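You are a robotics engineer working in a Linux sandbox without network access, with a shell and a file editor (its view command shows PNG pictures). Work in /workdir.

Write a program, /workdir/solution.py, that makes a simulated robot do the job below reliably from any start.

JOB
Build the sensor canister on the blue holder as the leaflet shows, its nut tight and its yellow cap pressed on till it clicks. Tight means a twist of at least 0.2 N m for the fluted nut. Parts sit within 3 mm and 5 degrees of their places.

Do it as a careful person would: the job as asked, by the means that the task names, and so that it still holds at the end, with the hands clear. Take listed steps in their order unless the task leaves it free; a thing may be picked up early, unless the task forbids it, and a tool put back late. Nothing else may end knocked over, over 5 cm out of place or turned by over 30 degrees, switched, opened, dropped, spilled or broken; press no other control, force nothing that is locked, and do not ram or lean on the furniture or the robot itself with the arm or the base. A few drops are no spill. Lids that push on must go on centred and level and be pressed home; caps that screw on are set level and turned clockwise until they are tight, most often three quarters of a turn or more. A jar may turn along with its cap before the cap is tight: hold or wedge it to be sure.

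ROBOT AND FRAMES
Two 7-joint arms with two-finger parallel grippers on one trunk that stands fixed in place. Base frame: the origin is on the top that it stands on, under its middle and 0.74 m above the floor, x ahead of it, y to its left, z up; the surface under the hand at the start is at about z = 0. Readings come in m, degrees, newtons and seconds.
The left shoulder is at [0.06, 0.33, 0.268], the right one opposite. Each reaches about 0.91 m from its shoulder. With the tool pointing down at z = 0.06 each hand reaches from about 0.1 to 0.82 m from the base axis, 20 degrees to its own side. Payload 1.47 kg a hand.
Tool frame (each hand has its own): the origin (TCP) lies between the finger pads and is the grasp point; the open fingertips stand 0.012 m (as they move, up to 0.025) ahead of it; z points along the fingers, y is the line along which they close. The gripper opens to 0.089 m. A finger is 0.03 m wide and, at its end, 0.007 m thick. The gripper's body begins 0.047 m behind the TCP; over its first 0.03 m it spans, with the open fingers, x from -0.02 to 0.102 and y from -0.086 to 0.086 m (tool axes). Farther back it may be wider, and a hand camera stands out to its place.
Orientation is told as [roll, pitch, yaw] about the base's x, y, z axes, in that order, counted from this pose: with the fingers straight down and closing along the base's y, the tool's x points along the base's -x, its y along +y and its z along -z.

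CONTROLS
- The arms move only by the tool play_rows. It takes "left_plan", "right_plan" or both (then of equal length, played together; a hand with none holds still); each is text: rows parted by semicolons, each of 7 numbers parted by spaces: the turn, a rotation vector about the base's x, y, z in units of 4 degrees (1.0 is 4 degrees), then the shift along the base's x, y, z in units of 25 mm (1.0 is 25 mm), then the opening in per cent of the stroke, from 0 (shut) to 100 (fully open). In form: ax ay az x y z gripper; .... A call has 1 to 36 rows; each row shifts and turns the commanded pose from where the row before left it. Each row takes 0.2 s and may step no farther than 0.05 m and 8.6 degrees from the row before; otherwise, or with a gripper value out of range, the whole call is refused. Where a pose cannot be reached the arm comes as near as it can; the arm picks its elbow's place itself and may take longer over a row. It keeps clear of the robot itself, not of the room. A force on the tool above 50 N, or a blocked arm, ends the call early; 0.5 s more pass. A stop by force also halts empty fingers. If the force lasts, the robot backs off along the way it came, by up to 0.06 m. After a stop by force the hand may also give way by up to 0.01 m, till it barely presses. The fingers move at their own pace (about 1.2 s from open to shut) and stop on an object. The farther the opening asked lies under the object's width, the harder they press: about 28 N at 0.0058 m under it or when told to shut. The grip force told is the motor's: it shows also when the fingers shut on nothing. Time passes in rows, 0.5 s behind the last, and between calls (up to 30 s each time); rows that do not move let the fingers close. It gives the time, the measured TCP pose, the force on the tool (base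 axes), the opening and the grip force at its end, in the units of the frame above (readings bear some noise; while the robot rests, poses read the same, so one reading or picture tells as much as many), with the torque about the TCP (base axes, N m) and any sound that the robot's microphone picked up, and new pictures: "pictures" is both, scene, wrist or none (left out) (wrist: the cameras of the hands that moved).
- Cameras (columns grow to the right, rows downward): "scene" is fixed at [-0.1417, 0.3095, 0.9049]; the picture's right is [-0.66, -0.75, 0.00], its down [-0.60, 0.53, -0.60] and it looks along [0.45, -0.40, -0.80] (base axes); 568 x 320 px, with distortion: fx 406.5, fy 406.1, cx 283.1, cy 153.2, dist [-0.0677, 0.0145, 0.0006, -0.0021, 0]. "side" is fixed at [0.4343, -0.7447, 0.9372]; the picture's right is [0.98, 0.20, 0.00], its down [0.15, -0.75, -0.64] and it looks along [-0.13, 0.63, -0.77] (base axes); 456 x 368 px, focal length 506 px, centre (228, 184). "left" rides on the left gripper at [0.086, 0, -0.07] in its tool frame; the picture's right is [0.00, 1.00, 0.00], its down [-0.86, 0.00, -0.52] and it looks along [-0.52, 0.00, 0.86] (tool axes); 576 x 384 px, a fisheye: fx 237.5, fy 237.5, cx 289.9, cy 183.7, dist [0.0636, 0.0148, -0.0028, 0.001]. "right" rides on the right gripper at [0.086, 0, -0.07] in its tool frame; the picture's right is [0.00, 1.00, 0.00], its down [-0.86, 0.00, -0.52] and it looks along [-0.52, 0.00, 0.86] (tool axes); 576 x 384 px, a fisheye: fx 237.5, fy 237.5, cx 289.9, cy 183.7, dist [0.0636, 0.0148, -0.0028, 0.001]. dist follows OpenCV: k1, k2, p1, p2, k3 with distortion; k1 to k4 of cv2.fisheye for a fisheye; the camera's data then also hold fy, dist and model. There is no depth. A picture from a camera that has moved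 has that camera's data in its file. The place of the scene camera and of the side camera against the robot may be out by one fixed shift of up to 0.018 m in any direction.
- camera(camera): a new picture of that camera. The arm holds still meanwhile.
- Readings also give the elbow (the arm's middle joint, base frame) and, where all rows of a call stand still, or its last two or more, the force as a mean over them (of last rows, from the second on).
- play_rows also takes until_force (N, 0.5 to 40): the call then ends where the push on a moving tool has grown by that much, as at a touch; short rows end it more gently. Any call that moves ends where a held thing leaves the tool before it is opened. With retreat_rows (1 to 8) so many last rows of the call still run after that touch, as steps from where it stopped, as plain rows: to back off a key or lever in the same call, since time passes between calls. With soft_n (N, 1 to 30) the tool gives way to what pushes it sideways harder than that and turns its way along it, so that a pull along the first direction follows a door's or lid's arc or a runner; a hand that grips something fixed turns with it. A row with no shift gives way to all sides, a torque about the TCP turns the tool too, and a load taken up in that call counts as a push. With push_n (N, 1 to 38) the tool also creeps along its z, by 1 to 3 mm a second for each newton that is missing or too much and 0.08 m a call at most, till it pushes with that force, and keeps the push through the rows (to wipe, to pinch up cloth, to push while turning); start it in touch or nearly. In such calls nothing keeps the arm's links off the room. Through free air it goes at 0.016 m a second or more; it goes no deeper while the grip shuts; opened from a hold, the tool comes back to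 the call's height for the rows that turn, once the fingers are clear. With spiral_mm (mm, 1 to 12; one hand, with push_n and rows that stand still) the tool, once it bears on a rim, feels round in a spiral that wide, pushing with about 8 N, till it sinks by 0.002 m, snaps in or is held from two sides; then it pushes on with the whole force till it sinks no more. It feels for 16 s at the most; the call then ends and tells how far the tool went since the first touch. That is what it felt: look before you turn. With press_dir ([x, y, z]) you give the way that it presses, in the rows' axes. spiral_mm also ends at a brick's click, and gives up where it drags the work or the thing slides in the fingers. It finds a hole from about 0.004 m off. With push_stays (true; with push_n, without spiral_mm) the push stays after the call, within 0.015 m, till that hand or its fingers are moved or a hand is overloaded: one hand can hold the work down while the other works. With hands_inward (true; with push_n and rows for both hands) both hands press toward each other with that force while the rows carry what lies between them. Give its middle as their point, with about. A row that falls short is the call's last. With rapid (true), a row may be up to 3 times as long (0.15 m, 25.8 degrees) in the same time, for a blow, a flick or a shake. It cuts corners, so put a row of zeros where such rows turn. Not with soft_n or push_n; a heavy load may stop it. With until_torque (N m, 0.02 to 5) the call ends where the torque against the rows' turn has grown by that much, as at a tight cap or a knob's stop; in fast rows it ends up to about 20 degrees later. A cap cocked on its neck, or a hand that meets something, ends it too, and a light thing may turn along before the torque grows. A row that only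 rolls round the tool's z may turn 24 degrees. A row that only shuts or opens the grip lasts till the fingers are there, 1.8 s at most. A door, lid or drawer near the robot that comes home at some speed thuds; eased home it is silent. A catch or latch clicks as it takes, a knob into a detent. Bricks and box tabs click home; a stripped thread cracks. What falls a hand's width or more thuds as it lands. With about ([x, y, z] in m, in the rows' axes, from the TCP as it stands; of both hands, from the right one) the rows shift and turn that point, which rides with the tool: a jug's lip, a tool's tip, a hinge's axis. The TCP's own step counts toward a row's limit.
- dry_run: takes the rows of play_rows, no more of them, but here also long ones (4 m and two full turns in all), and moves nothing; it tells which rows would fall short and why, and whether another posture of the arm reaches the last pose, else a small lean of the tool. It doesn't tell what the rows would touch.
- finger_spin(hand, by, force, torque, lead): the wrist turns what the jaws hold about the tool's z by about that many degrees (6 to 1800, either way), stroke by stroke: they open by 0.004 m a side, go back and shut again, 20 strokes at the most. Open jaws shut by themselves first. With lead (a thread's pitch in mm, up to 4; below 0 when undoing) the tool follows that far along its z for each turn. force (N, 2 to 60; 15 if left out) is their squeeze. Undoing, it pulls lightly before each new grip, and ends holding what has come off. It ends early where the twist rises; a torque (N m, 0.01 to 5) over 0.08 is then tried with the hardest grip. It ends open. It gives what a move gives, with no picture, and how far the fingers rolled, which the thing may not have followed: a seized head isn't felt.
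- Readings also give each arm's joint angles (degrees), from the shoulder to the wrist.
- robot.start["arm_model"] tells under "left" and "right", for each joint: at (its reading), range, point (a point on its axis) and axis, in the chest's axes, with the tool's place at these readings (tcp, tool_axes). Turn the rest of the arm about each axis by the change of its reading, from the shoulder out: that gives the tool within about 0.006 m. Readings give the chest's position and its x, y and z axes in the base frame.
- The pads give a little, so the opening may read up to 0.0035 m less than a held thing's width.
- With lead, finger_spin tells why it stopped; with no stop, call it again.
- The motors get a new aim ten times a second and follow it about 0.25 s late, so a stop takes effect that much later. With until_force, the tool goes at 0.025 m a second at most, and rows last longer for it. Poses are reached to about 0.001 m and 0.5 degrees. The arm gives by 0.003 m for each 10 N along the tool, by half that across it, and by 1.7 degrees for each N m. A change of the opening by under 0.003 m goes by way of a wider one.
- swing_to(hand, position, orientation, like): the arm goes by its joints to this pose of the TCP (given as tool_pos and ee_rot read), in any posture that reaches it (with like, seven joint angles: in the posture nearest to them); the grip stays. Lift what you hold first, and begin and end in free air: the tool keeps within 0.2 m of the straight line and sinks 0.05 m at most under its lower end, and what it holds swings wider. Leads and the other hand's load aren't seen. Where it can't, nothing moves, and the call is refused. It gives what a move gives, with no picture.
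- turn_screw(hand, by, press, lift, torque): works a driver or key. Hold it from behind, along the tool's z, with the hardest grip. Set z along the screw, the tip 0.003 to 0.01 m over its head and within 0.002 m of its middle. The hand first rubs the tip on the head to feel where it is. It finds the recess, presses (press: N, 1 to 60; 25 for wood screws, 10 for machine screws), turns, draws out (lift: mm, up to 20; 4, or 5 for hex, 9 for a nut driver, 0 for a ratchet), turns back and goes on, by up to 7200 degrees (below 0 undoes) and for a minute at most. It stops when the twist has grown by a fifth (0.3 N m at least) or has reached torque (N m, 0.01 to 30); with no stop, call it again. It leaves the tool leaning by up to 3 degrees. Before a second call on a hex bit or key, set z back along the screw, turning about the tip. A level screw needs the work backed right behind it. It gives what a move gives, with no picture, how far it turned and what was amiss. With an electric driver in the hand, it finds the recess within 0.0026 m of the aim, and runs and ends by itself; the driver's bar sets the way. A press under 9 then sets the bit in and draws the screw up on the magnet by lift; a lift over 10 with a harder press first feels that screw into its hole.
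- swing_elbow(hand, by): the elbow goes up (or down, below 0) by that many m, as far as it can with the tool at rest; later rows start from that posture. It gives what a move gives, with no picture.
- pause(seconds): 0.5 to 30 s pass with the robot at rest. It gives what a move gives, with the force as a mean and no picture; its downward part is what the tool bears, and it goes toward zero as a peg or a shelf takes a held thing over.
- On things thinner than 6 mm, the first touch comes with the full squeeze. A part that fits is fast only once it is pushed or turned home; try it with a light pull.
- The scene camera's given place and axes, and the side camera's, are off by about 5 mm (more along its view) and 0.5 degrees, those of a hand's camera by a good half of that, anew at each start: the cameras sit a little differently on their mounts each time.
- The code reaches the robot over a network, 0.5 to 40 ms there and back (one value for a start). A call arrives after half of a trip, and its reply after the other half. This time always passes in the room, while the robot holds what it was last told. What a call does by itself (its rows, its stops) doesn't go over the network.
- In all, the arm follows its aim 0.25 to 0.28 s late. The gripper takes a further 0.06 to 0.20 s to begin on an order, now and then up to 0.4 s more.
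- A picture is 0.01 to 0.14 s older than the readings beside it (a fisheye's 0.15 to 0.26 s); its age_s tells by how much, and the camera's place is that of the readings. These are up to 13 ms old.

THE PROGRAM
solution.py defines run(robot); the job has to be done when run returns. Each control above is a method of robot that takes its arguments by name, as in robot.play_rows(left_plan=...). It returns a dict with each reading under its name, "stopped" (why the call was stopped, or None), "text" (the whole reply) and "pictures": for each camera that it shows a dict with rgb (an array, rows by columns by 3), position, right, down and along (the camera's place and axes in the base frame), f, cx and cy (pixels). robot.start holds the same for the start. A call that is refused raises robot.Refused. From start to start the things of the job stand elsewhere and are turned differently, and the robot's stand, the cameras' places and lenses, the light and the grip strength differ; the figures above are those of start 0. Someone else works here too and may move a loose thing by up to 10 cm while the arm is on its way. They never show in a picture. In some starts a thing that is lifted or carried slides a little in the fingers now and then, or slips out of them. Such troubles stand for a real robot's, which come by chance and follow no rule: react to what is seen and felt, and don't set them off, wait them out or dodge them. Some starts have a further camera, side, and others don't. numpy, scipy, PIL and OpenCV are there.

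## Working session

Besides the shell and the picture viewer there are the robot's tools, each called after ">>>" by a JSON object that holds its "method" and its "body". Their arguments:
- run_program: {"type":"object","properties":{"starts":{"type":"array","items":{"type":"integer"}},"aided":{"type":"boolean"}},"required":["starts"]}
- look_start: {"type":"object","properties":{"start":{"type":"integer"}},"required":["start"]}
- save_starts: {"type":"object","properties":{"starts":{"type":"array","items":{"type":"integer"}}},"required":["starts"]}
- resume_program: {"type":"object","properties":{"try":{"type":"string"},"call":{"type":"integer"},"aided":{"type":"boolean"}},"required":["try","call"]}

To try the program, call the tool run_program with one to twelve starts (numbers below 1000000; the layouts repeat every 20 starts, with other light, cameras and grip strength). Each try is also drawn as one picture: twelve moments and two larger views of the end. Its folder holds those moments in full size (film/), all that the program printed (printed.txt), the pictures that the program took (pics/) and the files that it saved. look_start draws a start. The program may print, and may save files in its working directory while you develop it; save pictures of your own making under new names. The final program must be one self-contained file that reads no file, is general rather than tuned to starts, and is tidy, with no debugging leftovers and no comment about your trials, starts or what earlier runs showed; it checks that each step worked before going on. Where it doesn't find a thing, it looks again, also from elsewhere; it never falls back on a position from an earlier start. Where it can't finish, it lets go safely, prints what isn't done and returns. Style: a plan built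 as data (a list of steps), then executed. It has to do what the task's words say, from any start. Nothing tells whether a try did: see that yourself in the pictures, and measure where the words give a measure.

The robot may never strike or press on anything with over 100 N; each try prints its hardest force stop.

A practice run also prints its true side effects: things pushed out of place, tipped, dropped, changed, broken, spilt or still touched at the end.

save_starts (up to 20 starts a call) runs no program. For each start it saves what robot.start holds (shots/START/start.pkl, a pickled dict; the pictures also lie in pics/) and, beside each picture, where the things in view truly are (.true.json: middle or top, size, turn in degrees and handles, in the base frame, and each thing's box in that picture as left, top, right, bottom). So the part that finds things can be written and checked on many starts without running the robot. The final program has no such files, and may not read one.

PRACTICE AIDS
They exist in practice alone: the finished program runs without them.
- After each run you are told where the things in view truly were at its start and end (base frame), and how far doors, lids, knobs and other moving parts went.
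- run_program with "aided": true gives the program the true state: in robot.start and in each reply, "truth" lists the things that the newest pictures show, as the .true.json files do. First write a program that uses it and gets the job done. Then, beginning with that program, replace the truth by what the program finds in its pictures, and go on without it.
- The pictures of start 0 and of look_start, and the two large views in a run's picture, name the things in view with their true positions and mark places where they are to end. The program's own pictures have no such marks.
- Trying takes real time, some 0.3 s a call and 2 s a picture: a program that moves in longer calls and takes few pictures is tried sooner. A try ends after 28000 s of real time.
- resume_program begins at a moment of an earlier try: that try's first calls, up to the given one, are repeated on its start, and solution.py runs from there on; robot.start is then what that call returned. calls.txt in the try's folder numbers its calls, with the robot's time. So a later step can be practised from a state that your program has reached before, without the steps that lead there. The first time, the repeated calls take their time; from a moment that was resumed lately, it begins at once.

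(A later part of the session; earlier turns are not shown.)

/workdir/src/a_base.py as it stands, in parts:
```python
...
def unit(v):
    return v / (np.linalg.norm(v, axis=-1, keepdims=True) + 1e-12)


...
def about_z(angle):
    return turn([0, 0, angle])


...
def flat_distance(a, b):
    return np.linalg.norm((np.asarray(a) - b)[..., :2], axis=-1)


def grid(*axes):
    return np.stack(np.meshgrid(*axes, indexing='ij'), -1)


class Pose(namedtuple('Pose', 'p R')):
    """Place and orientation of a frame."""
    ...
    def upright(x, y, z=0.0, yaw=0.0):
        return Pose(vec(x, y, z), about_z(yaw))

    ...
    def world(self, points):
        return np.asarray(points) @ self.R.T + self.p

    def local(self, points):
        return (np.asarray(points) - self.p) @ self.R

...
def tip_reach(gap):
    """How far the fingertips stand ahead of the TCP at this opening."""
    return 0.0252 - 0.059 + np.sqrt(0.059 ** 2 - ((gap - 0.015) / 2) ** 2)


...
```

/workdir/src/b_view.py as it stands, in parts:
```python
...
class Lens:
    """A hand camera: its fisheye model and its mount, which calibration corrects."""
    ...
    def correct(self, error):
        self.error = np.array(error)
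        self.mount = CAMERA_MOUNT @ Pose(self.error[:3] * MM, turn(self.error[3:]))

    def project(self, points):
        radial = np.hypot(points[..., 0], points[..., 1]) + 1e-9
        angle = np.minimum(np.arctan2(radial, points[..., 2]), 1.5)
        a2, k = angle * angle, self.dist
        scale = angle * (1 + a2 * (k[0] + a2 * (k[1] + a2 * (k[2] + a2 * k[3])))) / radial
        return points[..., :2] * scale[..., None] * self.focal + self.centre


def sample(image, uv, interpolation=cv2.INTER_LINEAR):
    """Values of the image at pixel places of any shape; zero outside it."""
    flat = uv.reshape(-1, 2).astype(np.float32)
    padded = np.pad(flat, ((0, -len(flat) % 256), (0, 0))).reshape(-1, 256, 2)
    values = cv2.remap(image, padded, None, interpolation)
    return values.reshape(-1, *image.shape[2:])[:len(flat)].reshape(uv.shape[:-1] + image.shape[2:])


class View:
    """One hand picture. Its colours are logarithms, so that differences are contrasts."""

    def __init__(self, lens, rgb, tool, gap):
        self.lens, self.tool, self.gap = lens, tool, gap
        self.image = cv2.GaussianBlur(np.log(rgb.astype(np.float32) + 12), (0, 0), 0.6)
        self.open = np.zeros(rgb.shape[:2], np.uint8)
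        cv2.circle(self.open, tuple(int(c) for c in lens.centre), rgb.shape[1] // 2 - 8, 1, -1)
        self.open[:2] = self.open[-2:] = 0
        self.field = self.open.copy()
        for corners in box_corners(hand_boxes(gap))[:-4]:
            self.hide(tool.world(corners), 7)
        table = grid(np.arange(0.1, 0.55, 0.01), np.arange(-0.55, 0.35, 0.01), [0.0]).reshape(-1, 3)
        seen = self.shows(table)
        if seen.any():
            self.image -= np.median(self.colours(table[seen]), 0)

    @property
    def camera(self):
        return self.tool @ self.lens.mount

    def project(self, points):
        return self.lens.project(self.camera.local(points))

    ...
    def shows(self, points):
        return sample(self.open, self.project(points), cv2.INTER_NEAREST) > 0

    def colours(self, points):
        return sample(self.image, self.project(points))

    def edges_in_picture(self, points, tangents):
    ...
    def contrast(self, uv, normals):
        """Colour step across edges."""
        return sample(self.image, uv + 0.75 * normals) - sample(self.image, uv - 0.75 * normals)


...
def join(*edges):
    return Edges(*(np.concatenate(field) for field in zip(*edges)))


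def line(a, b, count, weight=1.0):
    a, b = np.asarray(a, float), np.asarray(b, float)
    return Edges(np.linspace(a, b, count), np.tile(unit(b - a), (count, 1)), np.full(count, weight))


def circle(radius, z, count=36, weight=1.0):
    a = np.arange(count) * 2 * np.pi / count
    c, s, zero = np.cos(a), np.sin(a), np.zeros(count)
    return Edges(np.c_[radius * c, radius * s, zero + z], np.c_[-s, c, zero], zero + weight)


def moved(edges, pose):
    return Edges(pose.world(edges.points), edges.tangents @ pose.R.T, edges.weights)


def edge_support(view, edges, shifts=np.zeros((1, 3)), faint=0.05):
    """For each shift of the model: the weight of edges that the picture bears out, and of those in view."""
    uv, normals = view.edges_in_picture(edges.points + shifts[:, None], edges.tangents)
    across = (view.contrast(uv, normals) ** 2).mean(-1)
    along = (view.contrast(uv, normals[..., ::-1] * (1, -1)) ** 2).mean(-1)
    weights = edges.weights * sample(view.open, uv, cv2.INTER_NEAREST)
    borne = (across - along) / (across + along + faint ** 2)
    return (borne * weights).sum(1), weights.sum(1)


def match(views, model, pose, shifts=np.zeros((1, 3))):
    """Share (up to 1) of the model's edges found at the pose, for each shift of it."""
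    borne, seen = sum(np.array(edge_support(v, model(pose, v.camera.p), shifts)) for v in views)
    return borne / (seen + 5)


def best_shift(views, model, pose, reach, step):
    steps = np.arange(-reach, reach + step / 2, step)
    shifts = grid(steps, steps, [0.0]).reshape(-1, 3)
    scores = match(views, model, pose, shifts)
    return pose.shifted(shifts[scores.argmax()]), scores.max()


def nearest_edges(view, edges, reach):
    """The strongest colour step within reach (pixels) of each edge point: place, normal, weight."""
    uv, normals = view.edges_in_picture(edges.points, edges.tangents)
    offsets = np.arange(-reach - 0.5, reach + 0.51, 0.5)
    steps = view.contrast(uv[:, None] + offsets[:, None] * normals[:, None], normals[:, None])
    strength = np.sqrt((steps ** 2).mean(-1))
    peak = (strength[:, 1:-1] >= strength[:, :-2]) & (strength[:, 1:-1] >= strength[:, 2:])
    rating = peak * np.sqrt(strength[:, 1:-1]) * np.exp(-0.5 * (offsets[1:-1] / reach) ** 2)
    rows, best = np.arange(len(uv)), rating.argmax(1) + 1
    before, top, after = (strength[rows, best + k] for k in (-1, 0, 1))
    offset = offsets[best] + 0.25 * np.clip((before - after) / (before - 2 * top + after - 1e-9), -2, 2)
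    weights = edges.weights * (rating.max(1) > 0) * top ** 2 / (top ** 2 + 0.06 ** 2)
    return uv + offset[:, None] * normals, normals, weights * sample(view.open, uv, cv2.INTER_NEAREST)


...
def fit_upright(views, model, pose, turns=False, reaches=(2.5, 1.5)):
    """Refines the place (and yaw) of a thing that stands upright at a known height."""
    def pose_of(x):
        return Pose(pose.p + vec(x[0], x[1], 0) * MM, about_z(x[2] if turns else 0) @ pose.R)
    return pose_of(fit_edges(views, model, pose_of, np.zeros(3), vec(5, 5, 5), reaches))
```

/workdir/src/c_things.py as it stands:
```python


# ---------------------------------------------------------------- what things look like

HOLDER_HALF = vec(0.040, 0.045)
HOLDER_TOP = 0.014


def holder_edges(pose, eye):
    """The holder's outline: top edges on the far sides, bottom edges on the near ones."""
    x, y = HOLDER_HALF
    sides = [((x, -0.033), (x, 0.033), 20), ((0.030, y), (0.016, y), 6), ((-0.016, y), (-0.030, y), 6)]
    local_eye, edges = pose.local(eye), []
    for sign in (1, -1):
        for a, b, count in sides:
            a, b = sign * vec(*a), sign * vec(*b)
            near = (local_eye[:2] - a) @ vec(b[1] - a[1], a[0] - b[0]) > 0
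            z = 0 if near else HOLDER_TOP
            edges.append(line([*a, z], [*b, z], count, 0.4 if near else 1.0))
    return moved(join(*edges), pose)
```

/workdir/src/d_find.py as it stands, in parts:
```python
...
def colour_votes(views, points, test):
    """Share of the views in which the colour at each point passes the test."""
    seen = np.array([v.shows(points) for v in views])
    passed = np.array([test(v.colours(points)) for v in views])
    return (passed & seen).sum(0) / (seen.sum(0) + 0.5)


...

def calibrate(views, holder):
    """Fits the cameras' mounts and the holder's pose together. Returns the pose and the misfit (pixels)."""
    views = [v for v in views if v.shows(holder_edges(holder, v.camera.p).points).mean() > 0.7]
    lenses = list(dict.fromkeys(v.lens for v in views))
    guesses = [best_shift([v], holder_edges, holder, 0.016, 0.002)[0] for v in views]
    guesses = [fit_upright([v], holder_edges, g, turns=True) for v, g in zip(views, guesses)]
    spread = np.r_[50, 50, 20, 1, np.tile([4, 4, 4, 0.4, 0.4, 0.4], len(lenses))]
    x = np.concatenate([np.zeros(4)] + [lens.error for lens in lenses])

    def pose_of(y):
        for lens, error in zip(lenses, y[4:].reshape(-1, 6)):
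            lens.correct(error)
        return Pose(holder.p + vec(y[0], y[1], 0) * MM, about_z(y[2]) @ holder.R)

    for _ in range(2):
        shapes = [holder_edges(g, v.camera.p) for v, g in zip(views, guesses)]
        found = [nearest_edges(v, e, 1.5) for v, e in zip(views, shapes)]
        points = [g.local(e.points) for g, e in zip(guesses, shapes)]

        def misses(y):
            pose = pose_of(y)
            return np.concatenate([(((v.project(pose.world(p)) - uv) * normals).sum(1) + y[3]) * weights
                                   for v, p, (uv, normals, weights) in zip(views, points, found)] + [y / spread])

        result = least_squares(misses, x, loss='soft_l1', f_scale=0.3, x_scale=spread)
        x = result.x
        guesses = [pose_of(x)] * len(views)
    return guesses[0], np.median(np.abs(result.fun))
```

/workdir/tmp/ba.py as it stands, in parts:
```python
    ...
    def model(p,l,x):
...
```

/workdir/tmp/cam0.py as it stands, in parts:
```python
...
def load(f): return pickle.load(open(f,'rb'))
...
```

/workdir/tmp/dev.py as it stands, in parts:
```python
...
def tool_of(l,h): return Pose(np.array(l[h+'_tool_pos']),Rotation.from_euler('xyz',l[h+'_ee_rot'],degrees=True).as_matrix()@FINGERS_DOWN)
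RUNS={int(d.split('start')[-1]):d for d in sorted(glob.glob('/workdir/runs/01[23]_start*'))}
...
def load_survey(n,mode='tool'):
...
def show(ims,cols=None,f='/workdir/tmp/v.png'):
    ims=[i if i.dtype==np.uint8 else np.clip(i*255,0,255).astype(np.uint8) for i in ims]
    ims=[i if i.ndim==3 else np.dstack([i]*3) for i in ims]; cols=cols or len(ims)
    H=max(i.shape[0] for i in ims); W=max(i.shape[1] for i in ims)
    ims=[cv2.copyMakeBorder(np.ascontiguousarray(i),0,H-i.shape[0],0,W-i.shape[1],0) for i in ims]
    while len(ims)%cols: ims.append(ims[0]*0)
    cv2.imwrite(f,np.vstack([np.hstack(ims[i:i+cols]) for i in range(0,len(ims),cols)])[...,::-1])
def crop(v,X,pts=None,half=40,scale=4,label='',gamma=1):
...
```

View /workdir/tmp/v1.png

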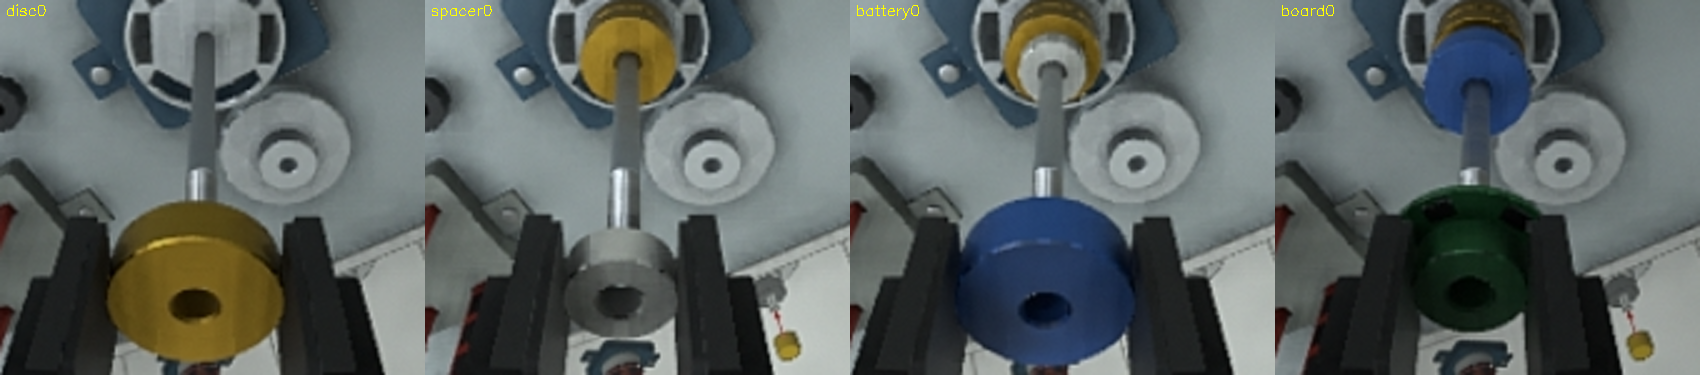

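```bash
cd /workdir; cat >> src/c_things.py <<'E'


def drum_edges(radius, bottom, top, eye, count=36):
    """Outline of an upright cylinder seen from eye, and its near top rim where that stands apart."""
    rim = circle(radius, top, count)
    sight = eye - rim.points
    facing = (sight * rim.points)[:, :2].sum(1) / radius
    side_pixels = 237 * (top - bottom) * facing / (sight ** 2).sum(1)
    outline = rim.points - np.outer(facing > 0, UP * (top - bottom))
    return join(Edges(outline, rim.tangents, np.where(facing > 0, 0.5, 1.0)),
                rim._replace(weights=0.7 * (side_pixels > 4)))


class Kind(namedtuple('Kind', 'name drums hole tint brightness')):
    """A round part: drums (radius, bottom, top) from below, and its colour against the table's."""

    @property
    def radius(self):
        return self.drums[0][0]

    @property
    def height(self):
        return self.drums[-1][2]

    def edges(self, pose, eye):
        local_eye = pose.local(eye)
        edges = [drum_edges(*self.drums[0], local_eye)]
        edges += [circle(radius, top, 24, 0.7) for radius, _, top in self.drums[1:]]
        if self.hole:
            edges.append(circle(self.hole, self.height, 16))
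        return moved(join(*edges), pose)

    def face(self):
        """Points on the top face."""
        radius, _, top = self.drums[-1]
        return circle((radius + self.hole) / 2, top, 16).points

    def has_colour(self, c):
        warm, green = c[..., 0] - c[..., 2], c[..., 1] - (c[..., 0] + c[..., 2]) / 2
        slack = 0.13 + 0.35 * np.hypot(*self.tint)
        low, high = self.brightness
        return ((np.hypot(warm - self.tint[0], 1.6 * (green - self.tint[1])) < slack)
                & (low < c.mean(-1)) & (c.mean(-1) < high))


FOOT = Kind('foot', [(0.033, 0.008, 0.028)], 0, (0, 0), (-0.5, 1.0))
DISC = Kind('ballast disc', [(0.018, 0, 0.012)], 0.005, (1.15, 0.33), (-1.2, 0.5))
SPACER = Kind('spacer', [(0.012, 0, 0.010)], 0.005, (0.05, 0), (-0.15, 1.0))
BATTERY = Kind('battery', [(0.018, 0, 0.014)], 0.005, (-0.8, -0.07), (-1.2, 0.3))
BOARD = Kind('logger board', [(0.019, 0, 0.003), (0.012, 0.003, 0.012)], 0.005, (-0.1, 0.37), (-1.3, 0))
LID = Kind('lid', [(0.033, 0, 0.011), (0.014, 0.011, 0.023)], 0.005, (0, 0), (-0.5, 1.0))
NUT = Kind('nut', [(0.013, 0, 0.016)], 0.004, (0, 0), (-1.8, -0.3))
CAP = Kind('cap', [(0.009, 0, 0.016)], 0, (0.85, 0.28), (-0.6, 0.5))
E
cat >> src/d_find.py <<'E'


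def top_view(views, low, high, z, step=0.0015):
    """The views' colours on the level z between two corners, the sharpest view counting most."""
    shape = np.ceil((high - low) / step / 8).astype(int) * 8
    coarse = grid(*(low[k] + (np.arange(0, shape[k], 8) + 3.5) * step for k in (0, 1)), [z])[:, :, 0]
    total, weight = np.zeros((*shape, 3), np.float32), np.full((*shape, 1), 1e-9, np.float32)
    for view in views:
        sight = view.camera.p - coarse
        sharpness = np.maximum(sight[..., 2], 0) / np.linalg.norm(sight, axis=-1) ** 3
        uv, w = (cv2.resize(a.astype(np.float32), tuple(shape[::-1])) for a in (view.project(coarse), sharpness ** 4))
        w = (w * sample(cv2.erode(view.open, None).astype(np.float32), uv))[..., None]
        total += w * sample(view.image, uv)
        weight += w
    return total / weight


def round_spots(views, kind, low, high, count, step=0.0015):
    """Places whose top view shows a rim of the kind's size around its colour, best first."""
    image = top_view(views, low, high, kind.drums[0][2], step)
    gradient = cv2.Sobel(image, -1, 0, 1) / 8 + 1j * cv2.Sobel(image, -1, 1, 0) / 8
    direction = (gradient ** 2).sum(-1) / ((np.abs(gradient) ** 2).sum(-1) + 0.002)
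    radius = kind.radius / step
    z = grid(*[np.arange(-int(radius) - 3, int(radius) + 4)] * 2) @ [1, 1j]
    band = np.exp(-0.5 * (np.abs(z) - radius) ** 2)
    rim = band / band.sum() * unit(z[..., None].view(float)).view(complex)[..., 0] ** 2
    score = sum(cv2.filter2D(np.float32(part(direction)), -1, np.float32(part(rim))) for part in (np.real, np.imag))
    inside = np.float32((np.abs(z) < radius) & (np.abs(z) >= kind.hole / step))
    score *= np.sqrt(cv2.filter2D(np.float32(kind.has_colour(image)), -1, inside / inside.sum()).clip(0))
    cells = np.argwhere((score == ndimage.maximum_filter(score, 11)) & (score > 0.15))
    cells = cells[np.argsort(-score[tuple(cells.T)])[:count]]
    return [Pose.upright(*(low + cell * step)) for cell in cells]


def best_views(views, point, count):
    """Those views that show the point from near and from above."""
    def coarseness(view):
        sight = view.camera.p - point
        return np.linalg.norm(sight) ** 3 / max(sight[2], 1e-3)
    return sorted((v for v in views if v.shows(point)), key=coarseness)[:count]


def likeness(views, kind, pose):
    """How well (up to 1) the pictures agree with a part of this kind at this pose."""
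    face = pose.world(kind.face())
    return match(views, kind.edges, pose)[0] * min(1.0, 1.5 * colour_votes(views, face, kind.has_colour).mean())


def find_round(views, kind, low=vec(-0.03, -0.75), high=vec(0.75, 0.5), count=5):
    """Candidates (likeness, pose) for parts of this kind standing on the table, best first."""
    found = []
    for pose in round_spots(views, kind, low, high, count):
        near = best_views(views, pose.p + UP * kind.height, 4)
        if near:
            pose = fit_upright(near, kind.edges, best_shift(near, kind.edges, pose, 0.003, 0.001)[0])
            found.append((likeness(near, kind, pose), pose))
    return sorted(found, key=lambda candidate: -candidate[0])
E
cat >> tmp/dev.py <<'E'
KINDS={'canister foot':FOOT,'ballast disc':DISC,'nylon spacer':SPACER,'ring battery':BATTERY,'logger board':BOARD,'canister lid':LID,'fluted nut':NUT,'marker cap':CAP}
def load_cal(n,f='cal0'):
    V,lens,T,H=load_survey(n); C=pickle.load(open(f'/workdir/tmp/{f}.pkl','rb'))[n]
    for h in lens: lens[h].correct(C[h])
    return V,lens,T,H
E
cat > tmp/t.py <<'E'
exec(open('/workdir/tmp/dev.py').read())
for n in sorted(RUNS):
    V,lens,T,H=load_cal(n); t0=time.time(); out=''
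    for name,k in KINDS.items():
        F=find_round(list(V.values()),k); tr=[t['centre'] for t in T if t['name']==name]
        good=[s for s,p in F if min(flat_distance(p.p,c) for c in tr)<0.004]; bad=[s for s,p in F if min(flat_distance(p.p,c) for c in tr)>=0.004]
        out+=' %s %2d/%2d'%(k.name[-4:],100*min(good) if len(good)>=len(tr) else -1,100*max(bad+[0]))
    print(n,out,'%.1fs'%(time.time()-t0))
E
python tmp/t.py
```

```text
0  foot 47/41 disc 78/ 8 acer 85/36 tery 73/ 3 oard -1/74 lid 72/24 nut 74/41 cap 77/29 9.0s
1  foot -1/49 disc 76/ 9 acer 82/16 tery 87/ 3 oard 85/ 0 lid 67/28 nut 69/45 cap 76/28 8.9s
2  foot 58/56 disc 70/ 8 acer 75/26 tery 68/ 0 oard 90/ 0 lid 65/21 nut 87/27 cap 81/28 8.3s
3  foot 51/57 disc 79/ 8 acer 82/35 tery 75/ 2 oard 86/ 0 lid 67/27 nut 81/28 cap 78/29 8.8s
4  foot 45/38 disc 75/ 4 acer 74/37 tery 88/ 4 oard 86/ 0 lid 76/15 nut 87/18 cap 74/37 9.1s
5  foot 50/45 disc 88/ 7 acer 75/13 tery 81/ 0 oard 74/ 0 lid 61/14 nut 78/23 cap 82/30 8.9s
6  foot 48/41 disc 87/ 4 acer 85/36 tery 89/ 4 oard 88/ 0 lid 63/22 nut 85/38 cap 55/38 8.8s
7  foot 56/41 disc 82/ 6 acer 74/24 tery 86/ 0 oard 79/ 0 lid 58/22 nut 79/14 cap 56/29 8.5s
8  foot 62/37 disc 88/ 9 acer 72/28 tery 79/ 3 oard 82/ 0 lid 42/22 nut 78/39 cap 80/25 8.9s
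9  foot 65/43 disc 84/ 7 acer 66/25 tery 88/ 0 oard 87/ 0 lid 67/21 nut 83/20 cap 67/35 9.6s
10  foot 50/39 disc 59/ 8 acer 71/16 tery 71/ 0 oard 30/ 0 lid 70/21 nut 78/23 cap 72/15 9.9s
11  foot 64/38 disc 85/ 8 acer 84/17 tery 90/ 0 oard 89/ 0 lid 69/30 nut 73/24 cap 82/41 8.2s
12  foot 48/44 disc 80/ 8 acer 85/29 tery 67/ 2 oard 72/ 0 lid 56/25 nut 67/27 cap 69/31 8.6s
13  foot 44/46 disc 74/ 8 acer 36/24 tery 85/ 0 oard 72/ 0 lid 71/29 nut 68/28 cap 74/14 8.1s
14  foot 45/41 disc 82/ 8 acer 86/26 tery 85/ 0 oard 88/ 0 lid 78/18 nut 86/39 cap 84/34 8.2s
18  foot -1/39 disc 79/ 4 acer 76/16 tery 87/ 0 oard 83/ 0 lid 66/28 nut 85/24 cap 85/26 8.2s
```

```bash
cd /workdir; python - <<'E'
s=open('src/b_view.py').read()
s=s.replace('''    """One hand picture. Its colours are logarithms, so that differences are contrasts."""''','''    """One hand picture, scaled so that the table is white."""''')
s=s.replace("cv2.GaussianBlur(np.log(rgb.astype(np.float32) + 12), (0, 0), 0.6)","cv2.GaussianBlur(rgb.astype(np.float32) + 12, (0, 0), 0.6)")
s=s.replace('''        seen = self.shows(table)
        if seen.any():
            self.image -= np.median(self.colours(table[seen]), 0)
''','''        table = sample(self.image, self.project(table[self.shows(table)]))
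        self.image /= np.median(table if len(table) > 100 else self.image[self.open > 0], 0)
''')
s=s.replace('''        return sample(self.image, self.project(points))
''','''        """Logarithms of red, green and blue."""
        return np.log(sample(self.image, self.project(points)) + 1e-3)
''')
s=s.replace('''        """Colour step across edges."""
        return sample(self.image, uv + 0.75 * normals) - sample(self.image, uv - 0.75 * normals)
''','''        """The colour step across edges, and the brightness there."""
        a, b = sample(self.image, uv + 0.75 * normals), sample(self.image, uv - 0.75 * normals)
        return np.sqrt(((a - b) ** 2).mean(-1)), (a + b).mean(-1) / 2 + 0.02
''')
s=s.replace('''    across = (view.contrast(uv, normals) ** 2).mean(-1)
    along = (view.contrast(uv, normals[..., ::-1] * (1, -1)) ** 2).mean(-1)
''','''    across, level = view.contrast(uv, normals)
    along, _ = view.contrast(uv, normals[..., ::-1] * (1, -1))
''').replace("borne = (across - along) / (across + along + faint ** 2)","borne = (across ** 2 - along ** 2) / (across ** 2 + along ** 2 + (faint * level) ** 2)")
s=s.replace('''    steps = view.contrast(uv[:, None] + offsets[:, None] * normals[:, None], normals[:, None])
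    strength = np.sqrt((steps ** 2).mean(-1))
''','''    strength, level = view.contrast(uv[:, None] + offsets[:, None] * normals[:, None], normals[:, None])
''').replace("top ** 2 / (top ** 2 + 0.06 ** 2)","top ** 2 / (top ** 2 + (0.06 * level[rows, best]) ** 2)")
s=s.replace('''    padded = np.pad(flat, ((0, -len(flat) % 256), (0, 0)))''','''    padded = np.pad(flat, ((0, 256 - len(flat) % 256), (0, 0)))''')
open('src/b_view.py','w').write(s)
s=open('src/d_find.py').read()
s=s.replace("    return total / weight\n","    return np.log(total / weight + 1e-3)\n")
a=s.index('def calibrate'); b=s.index('def top_view')
s=s[:a]+'''def calibrate(views, landmarks):
    """Fits the cameras' mounts together with the landmarks (edge model, pose). Returns their poses."""
    lenses = list(dict.fromkeys(v.lens for v in views))
    spread = np.r_[np.tile([4, 4, 4, 0.5, 0.5, 0.5], len(lenses)), np.tile([20, 20, 5], len(landmarks))]
    x = np.concatenate([lens.error for lens in lenses] + [np.zeros(3 * len(landmarks))])

    def poses_of(y):
        for lens, error in zip(lenses, y.reshape(-1, 3)[:2 * len(lenses)].reshape(-1, 6)):
            lens.correct(error)
        return [Pose(pose.p + vec(dx, dy, 0) * MM, about_z(yaw) @ pose.R)
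                for (_, pose), (dx, dy, yaw) in zip(landmarks, y.reshape(-1, 3)[2 * len(lenses):])]

    for reach in (2.5, 1.5, 1.5):
        poses, sightings = poses_of(x), []
        for view in views:
            shapes = [model(pose, view.camera.p) for (model, _), pose in zip(landmarks, poses)]
            sightings.append((view, [pose.local(e.points) for pose, e in zip(poses, shapes)],
                              *nearest_edges(view, join(*shapes), reach)))

        def misses(y):
            at = poses_of(y)
            return np.concatenate([
                ((view.project(np.concatenate([pose.world(p) for pose, p in zip(at, points)])) - uv) * normals).sum(1) * weights
                for view, points, uv, normals, weights in sightings] + [y / spread])

        result = least_squares(misses, x, loss='cauchy', f_scale=0.4, x_scale=spread, max_nfev=6)
        x = result.x
    return poses_of(x)


'''+s[b:]
open('src/d_find.py','w').write(s)
E
cat >> tmp/dev.py <<'E'
def marks(T,H,foot=False):
    return [(holder_edges,H)]+[(KINDS[t['name']].edges,Pose.upright(*t['centre'][:2])) for t in T if t['name'] in KINDS and (foot or 'foot' not in t['name'])]
E
cat > tmp/t.py <<'E'
exec(open('/workdir/tmp/dev.py').read())
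CAL={}
for n in sorted(RUNS):
  out=''
  for mode in ('cam','tool'):
    V,lens,T,H=load_survey(n,mode); C=pickle.load(open(f'/workdir/tmp/cal0.pkl','rb'))[n]; t0=time.time()
    for h in lens: lens[h].correct(C[h])
    L=marks(T,H); P=calibrate(list(V.values()),L); P=calibrate(list(V.values()),L)
    E=np.array([(p.p-l[1].p)[:2]*1000 for p,l in zip(P,L)])
    r=[]
    for v in V.values():
        e=join(*[l[0](p,v.camera.p) for l,p in zip(L,P)]); uv,nn,w=nearest_edges(v,e,1.5); r.append(np.median(np.abs(((v.project(e.points)-uv)*nn).sum(1))[w>0.3]))
    out+=' | H %s %.2f mean %s sd %.2f res %.3f'%(E[0],P[0].yaw-H.yaw,E.mean(0),E.std(0).mean(),np.mean(r))
  CAL[n]={h:l.error for h,l in lens.items()}
  print(n,out,lens['left'].error,lens['right'].error,'%.1f'%(time.time()-t0))
pickle.dump(CAL,open('tmp/cal1.pkl','wb'))
E
python tmp/t.py
```

```text
0  | H [0.09 0.07] 0.22 mean [-0.01 -0.16] sd 0.55 res 0.474 | H [0.05 0.59] 0.17 mean [-0.1   0.39] sd 0.48 res 0.458 [ 1.45 -2.62 -2.96 -0.44  0.46 -0.1 ] [ 0.49 -3.48 -7.01  0.05  0.73  0.37] 9.0
1  | H [-0.13  0.38] 0.37 mean [-0.27  0.33] sd 0.59 res 0.495 | H [0.23 0.48] 0.31 mean [-0.07  0.33] sd 0.74 res 0.477 [-0.84  2.11 -2.98 -0.28  0.11 -0.41] [-4.11  0.54 -3.08  0.22  0.64 -0.12] 13.1
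2  | H [1.02 0.47] 0.15 mean [1.16 0.81] sd 0.61 res 0.465 | H [-0.04  0.04] 0.27 mean [-0.12  0.4 ] sd 0.63 res 0.461 [ 2.21 -2.16 -4.52 -0.13 -0.09  0.17] [-0.62 -0.18 -3.69 -0.17  0.11  0.2 ] 10.0
3  | H [0.47 0.15] 0.19 mean [0.24 0.02] sd 0.35 res 0.488 | H [0.21 0.17] 0.27 mean [-0.08 -0.18] sd 0.54 res 0.479 [-1.47 -2.11 -3.94 -0.24  0.44  0.09] [-3.06  3.17 -4.92  0.18  0.25  0.32] 8.7
4  | H [0.42 0.38] 0.20 mean [0.58 0.66] sd 0.44 res 0.412 | H [-0.2   0.07] 0.23 mean [0.04 0.36] sd 0.39 res 0.419 [ 3.34 -0.07 -0.59 -0.14  0.16 -0.07] [-2.65  0.52  5.31  0.27  0.23  0.09] 8.7
5  | H [-0.19 -0.17] 0.28 mean [-0.37 -0.65] sd 0.65 res 0.370 | H [ 0.57 -0.08] 0.29 mean [ 0.26 -0.52] sd 0.66 res 0.361 [-3.35  2.35  1.06 -0.25  0.21 -0.03] [ 0.63  4.39  1.64  0.09  0.38 -0.13] 8.9
6  | H [0.35 0.62] 0.06 mean [0.28 0.93] sd 0.48 res 0.421 | H [0.37 0.14] 0.09 mean [0.3  0.47] sd 0.43 res 0.418 [-3.3   4.15 -2.75 -0.21  0.15  0.17] [ 3.01 -0.37 -4.83  0.28  0.36 -0.01] 12.2
7  | H [-0.37 -0.45] 0.21 mean [-0.75 -0.48] sd 0.55 res 0.437 | H [ 0.39 -0.46] 0.19 mean [-0.03 -0.35] sd 0.75 res 0.436 [-1.98 -0.4  -2.92 -0.04 -0.03  0.05] [0.1  0.38 1.51 0.32 0.28 0.03] 10.1
8  | H [1.42 0.25] 0.11 mean [1.04 0.26] sd 0.63 res 0.553 | H [0.45 0.03] 0.17 mean [0.16 0.38] sd 0.46 res 0.500 [ 0.89 -0.76 -1.11 -0.1   0.09 -0.22] [-3.34  3.83 -1.86  0.61  0.89  0.13] 10.1
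9  | H [0.24 0.13] 0.07 mean [0.17 0.32] sd 0.50 res 0.431 | H [-0.11 -0.3 ] 0.09 mean [-0.1  -0.06] sd 0.32 res 0.450 [-1.57  1.95 -2.05  0.29  0.23  0.16] [ 1.04  0.22 -1.76 -0.   -0.03  0.11] 11.0
10  | H [-0.13 -1.1 ] 0.07 mean [-0.22 -1.32] sd 0.51 res 0.470 | H [-0.06 -0.04] -0.01 mean [-0.07 -0.05] sd 0.49 res 0.437 [ 2.38 -0.21 -2.28 -0.21 -0.11 -0.01] [-5.52  0.21 -5.49  0.45  0.66  0.11] 9.7
11  | H [ 0.57 -0.22] 0.32 mean [ 0.22 -0.21] sd 0.34 res 0.424 | H [ 0.56 -0.5 ] 0.20 mean [ 0.3  -0.51] sd 0.58 res 0.373 [ 0.17  0.84 -7.52  0.42  0.14  0.02] [ 2.11 -3.19  5.14  0.    0.4  -0.05] 8.3
12  | H [ 0.33 -0.56] 0.15 mean [ 0.45 -0.81] sd 0.52 res 0.455 | H [ 0.1 -0. ] 0.30 mean [ 0.14 -0.03] sd 0.48 res 0.455 [ 2.15  0.09  2.37  0.12 -0.2  -0.37] [-0.96  1.32  0.3   0.14  0.24 -0.09] 10.3
13  | H [ 0.21 -0.35] 0.12 mean [ 0.23 -0.48] sd 0.31 res 0.472 | H [-0.1   0.15] 0.21 mean [-0.26  0.09] sd 0.49 res 0.476 [-1.21  0.15 -2.23 -0.12 -0.05 -0.09] [-0.09  3.78  0.77 -0.31 -0.04 -0.27] 9.3
14  | H [-0.45  0.72] 0.49 mean [-0.85  0.67] sd 0.65 res 0.390 | H [0.19 0.27] 0.45 mean [-0.15  0.3 ] sd 0.49 res 0.378 [-0.43  0.22 -0.33  0.31  0.14 -0.75] [1.68 1.8  1.18 0.31 0.25 0.04] 10.1
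18  | H [ 0.71 -0.1 ] 0.19 mean [ 0.46 -0.29] sd 0.60 res 0.402 | H [0.3  0.01] 0.24 mean [-0.05 -0.18] sd 0.66 res 0.371 [ 0.53  2.42  0.21 -0.03  0.47 -0.01] [-1.89  2.87 -5.77  0.6   0.5   0.14] 9.8
```

```bash
cd /workdir; python tmp/ba.py 2>&1 | grep -A1 "tool 0"; cat > tmp/t.py <<'E'
exec(open('/workdir/tmp/dev.py').read())
import collections
R=collections.defaultdict(list); PV=collections.defaultdict(list)
for n in sorted(RUNS)[:8]:
    V,lens,T,H=load_cal(n,'cal1')
    L=marks(T,H); P=calibrate(list(V.values()),L)
    for k,v in V.items():
      A=[];B=[]
      for (m,_),p in zip(L,P):
        e=m(p,v.camera.p); uv,nn,w=nearest_edges(v,e,2); r=((uv-v.project(e.points))*nn).sum(1)
        loc=p.local(e.points); out=unit(loc*[1,1,0]); sc=((v.project(e.points+out*1e-3)-v.project(e.points))*nn).sum(1)
        name=m.__self__.name if hasattr(m,'__self__') else 'holder'
        for i in np.flatnonzero((w>0.25)&(np.abs(sc)>0.45)):
            rad=np.hypot(*loc[i,:2]) if name!='holder' else np.abs(loc[i,:2]).max()
            near=((v.camera.p-e.points[i])@out[i])/(v.camera.p[2])
            R[name,round(rad*1000),round(loc[i,2]*1000)].append((r[i]/sc[i],near,1/abs(sc[i])))
        A+=list(nn[w>0.3]); B+=list(r[w>0.3])
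      A=np.array(A);B=np.array(B); PV[k].append(least_squares(lambda x:A@x-B,[0,0],loss='soft_l1',f_scale=0.3).x)
for k in sorted(R):
    a=np.array(R[k]); X=np.c_[np.ones(len(a)),-a[:,1]]
    f=least_squares(lambda x:X@x-a[:,0],[0,0],loss='soft_l1',f_scale=0.3)
    print(k,len(a),'median dr %.2f'%np.median(a[:,0]),'dr,dz',f.x,'mad %.2f'%np.median(np.abs(f.fun)))
for k in PV: print(k,np.mean(PV[k],0),np.std(PV[k],0))
E
python tmp/t.py
```

```text
left tool 0 cam [ 3.01 -2.16  1.22 -0.39  0.24  0.06] holder [356.97 -50.     0.09  12.3   44.64  39.73   0.54] intr [0. 0. 0. 0.] 
   med 0.134 [0.14 0.04 0.17 0.25 0.11 0.1  0.29 0.11 0.15 0.31 0.16 0.09]
--
right tool 0 cam [-2.38 -1.38  5.94  0.17  0.21  0.07] holder [357.1  -50.1    0.07  12.29  44.78  39.84   0.47] intr [0. 0. 0. 0.] 
   med 0.148 [0.16 0.07 0.17 0.21 0.29 0.23 0.17 0.17 0.11 0.12 0.12 0.17]
('ballast disc', 5, 12) 1731 median dr -0.64 dr,dz [-0.65 -0.09] mad 0.44
('ballast disc', 18, 0) 1878 median dr -0.51 dr,dz [-0.29  0.56] mad 0.59
('ballast disc', 18, 12) 2313 median dr -0.22 dr,dz [-0.15 -0.29] mad 0.42
('battery', 5, 14) 666 median dr -0.58 dr,dz [-0.6   0.17] mad 0.41
('battery', 18, 0) 697 median dr -0.34 dr,dz [0.1  1.45] mad 0.39
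('battery', 18, 14) 920 median dr -0.00 dr,dz [ 0.01 -0.07] mad 0.36
('cap', 9, 0) 852 median dr -0.75 dr,dz [-0.65  0.25] mad 0.69
('cap', 9, 16) 1122 median dr -0.93 dr,dz [-0.85 -0.61] mad 0.60
('holder', 40, 0) 560 median dr -0.10 dr,dz [0.44 2.35] mad 0.44
('holder', 40, 14) 1877 median dr 0.22 dr,dz [ 0.35 -0.4 ] mad 0.50
('holder', 45, 0) 360 median dr -0.17 dr,dz [0.07 1.13] mad 0.36
('holder', 45, 14) 1013 median dr 0.21 dr,dz [ 0.41 -0.54] mad 0.47
('lid', 5, 23) 695 median dr -0.80 dr,dz [-0.81  0.47] mad 0.47
('lid', 14, 23) 785 median dr -0.62 dr,dz [-0.64 -0.1 ] mad 0.59
('lid', 33, 0) 675 median dr -0.47 dr,dz [-1.58 -3.13] mad 1.24
('lid', 33, 11) 855 median dr -0.66 dr,dz [-0.6  -0.32] mad 0.55
('logger board', 5, 12) 972 median dr -0.67 dr,dz [-0.68  0.01] mad 0.49
('logger board', 12, 12) 1453 median dr -0.15 dr,dz [-0.09  0.52] mad 0.70
('logger board', 19, 0) 992 median dr -0.43 dr,dz [-0.35  0.29] mad 0.43
('logger board', 19, 3) 1177 median dr -0.54 dr,dz [-0.54  0.01] mad 0.35
('nut', 4, 16) 947 median dr 0.10 dr,dz [0.11 0.41] mad 0.53
('nut', 13, 0) 970 median dr -1.53 dr,dz [-0.88  2.85] mad 0.58
('nut', 13, 16) 1408 median dr -0.29 dr,dz [-0.31  0.02] mad 0.42
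('spacer', 5, 10) 955 median dr -0.87 dr,dz [-0.88 -0.09] mad 0.43
('spacer', 12, 0) 955 median dr -0.58 dr,dz [-1.42 -2.43] mad 1.17
('spacer', 12, 10) 1185 median dr -0.14 dr,dz [-0.17  0.01] mad 0.39
R1 [ 0.26 -0.08] [0.33 0.13]
L1 [-0.12 -0.04] [0.17 0.12]
L2 [0.05 0.02] [0.14 0.09]
R2 [-0.34  0.04] [0.13 0.48]
R3 [-0.54  0.42] [0.32 0.16]
RN0 [ 0.42 -0.66] [0.41 0.46]
RN1 [0.21 0.04] [0.34 0.13]
RN2 [0.07 0.09] [0.11 0.14]
LN0 [ 0.1 -0.1] [0.25 0.2 ]
LN1 [0.06 0.11] [0.12 0.14]
LN2 [-0.01  0.11] [0.14 0.11]
```

```bash
cd /workdir
sed -i 's/^HOLDER_TOP = 0.014/HOLDER_TOP = 0.012/; s/\], 0.005, (/], 0.0046, (/' src/c_things.py
cat >> tmp/dev.py <<'E'
X4={'left':[3.01,-2.16,1.22,-0.39,0.24,0.06],'right':[-2.38,-1.38,5.94,0.17,0.21,0.07]}
def load_view(f,h,lens=None,err=None):
    p,l=pickle.load(open(f,'rb'))
    if lens is None: lens=Lens(p); lens.correct(X4[h] if err is None else err)
    v=View(lens,p['rgb'],tool_of(l,h),l[h+'_finger_gap']); v.rgb=p['rgb']; v.l=l; return v
E
cat > tmp/t.py <<'E'
exec(open('/workdir/tmp/dev.py').read())
ims=[]
g=0.0444; tip=tip_reach(2*g)
for h in ('left','right'):
  for i in (0,):
    v=load_view(f'runs/005_start4/{h[0]}{i}.pkl',h); print(v.gap,tip)
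    for s in (-1,1):
        e=join(line([0.015,s*g,tip],[-0.015,s*g,tip],16),line([-0.015,s*g,tip],[-0.015,s*g,tip-0.04],21),line([0.015,s*g,tip],[0.015,s*(g+0.007),tip],8),line([0.015,s*(g+0.007),tip],[0.015,s*(g+0.007),tip-0.04],21),line([0.009,s*(g+0.014),tip-0.01],[0.009,s*(g+0.014),tip-0.04],16))
        ims.append(crop(v,v.tool.world([0.005,s*(g+0.004),-0.008]),moved(e,v.tool),half=50,scale=8,gamma=1.6))
show(ims,2)
E
python tmp/t.py
```

```text
0.0887 0.012236833079611376
0.089 0.012236833079611376
```

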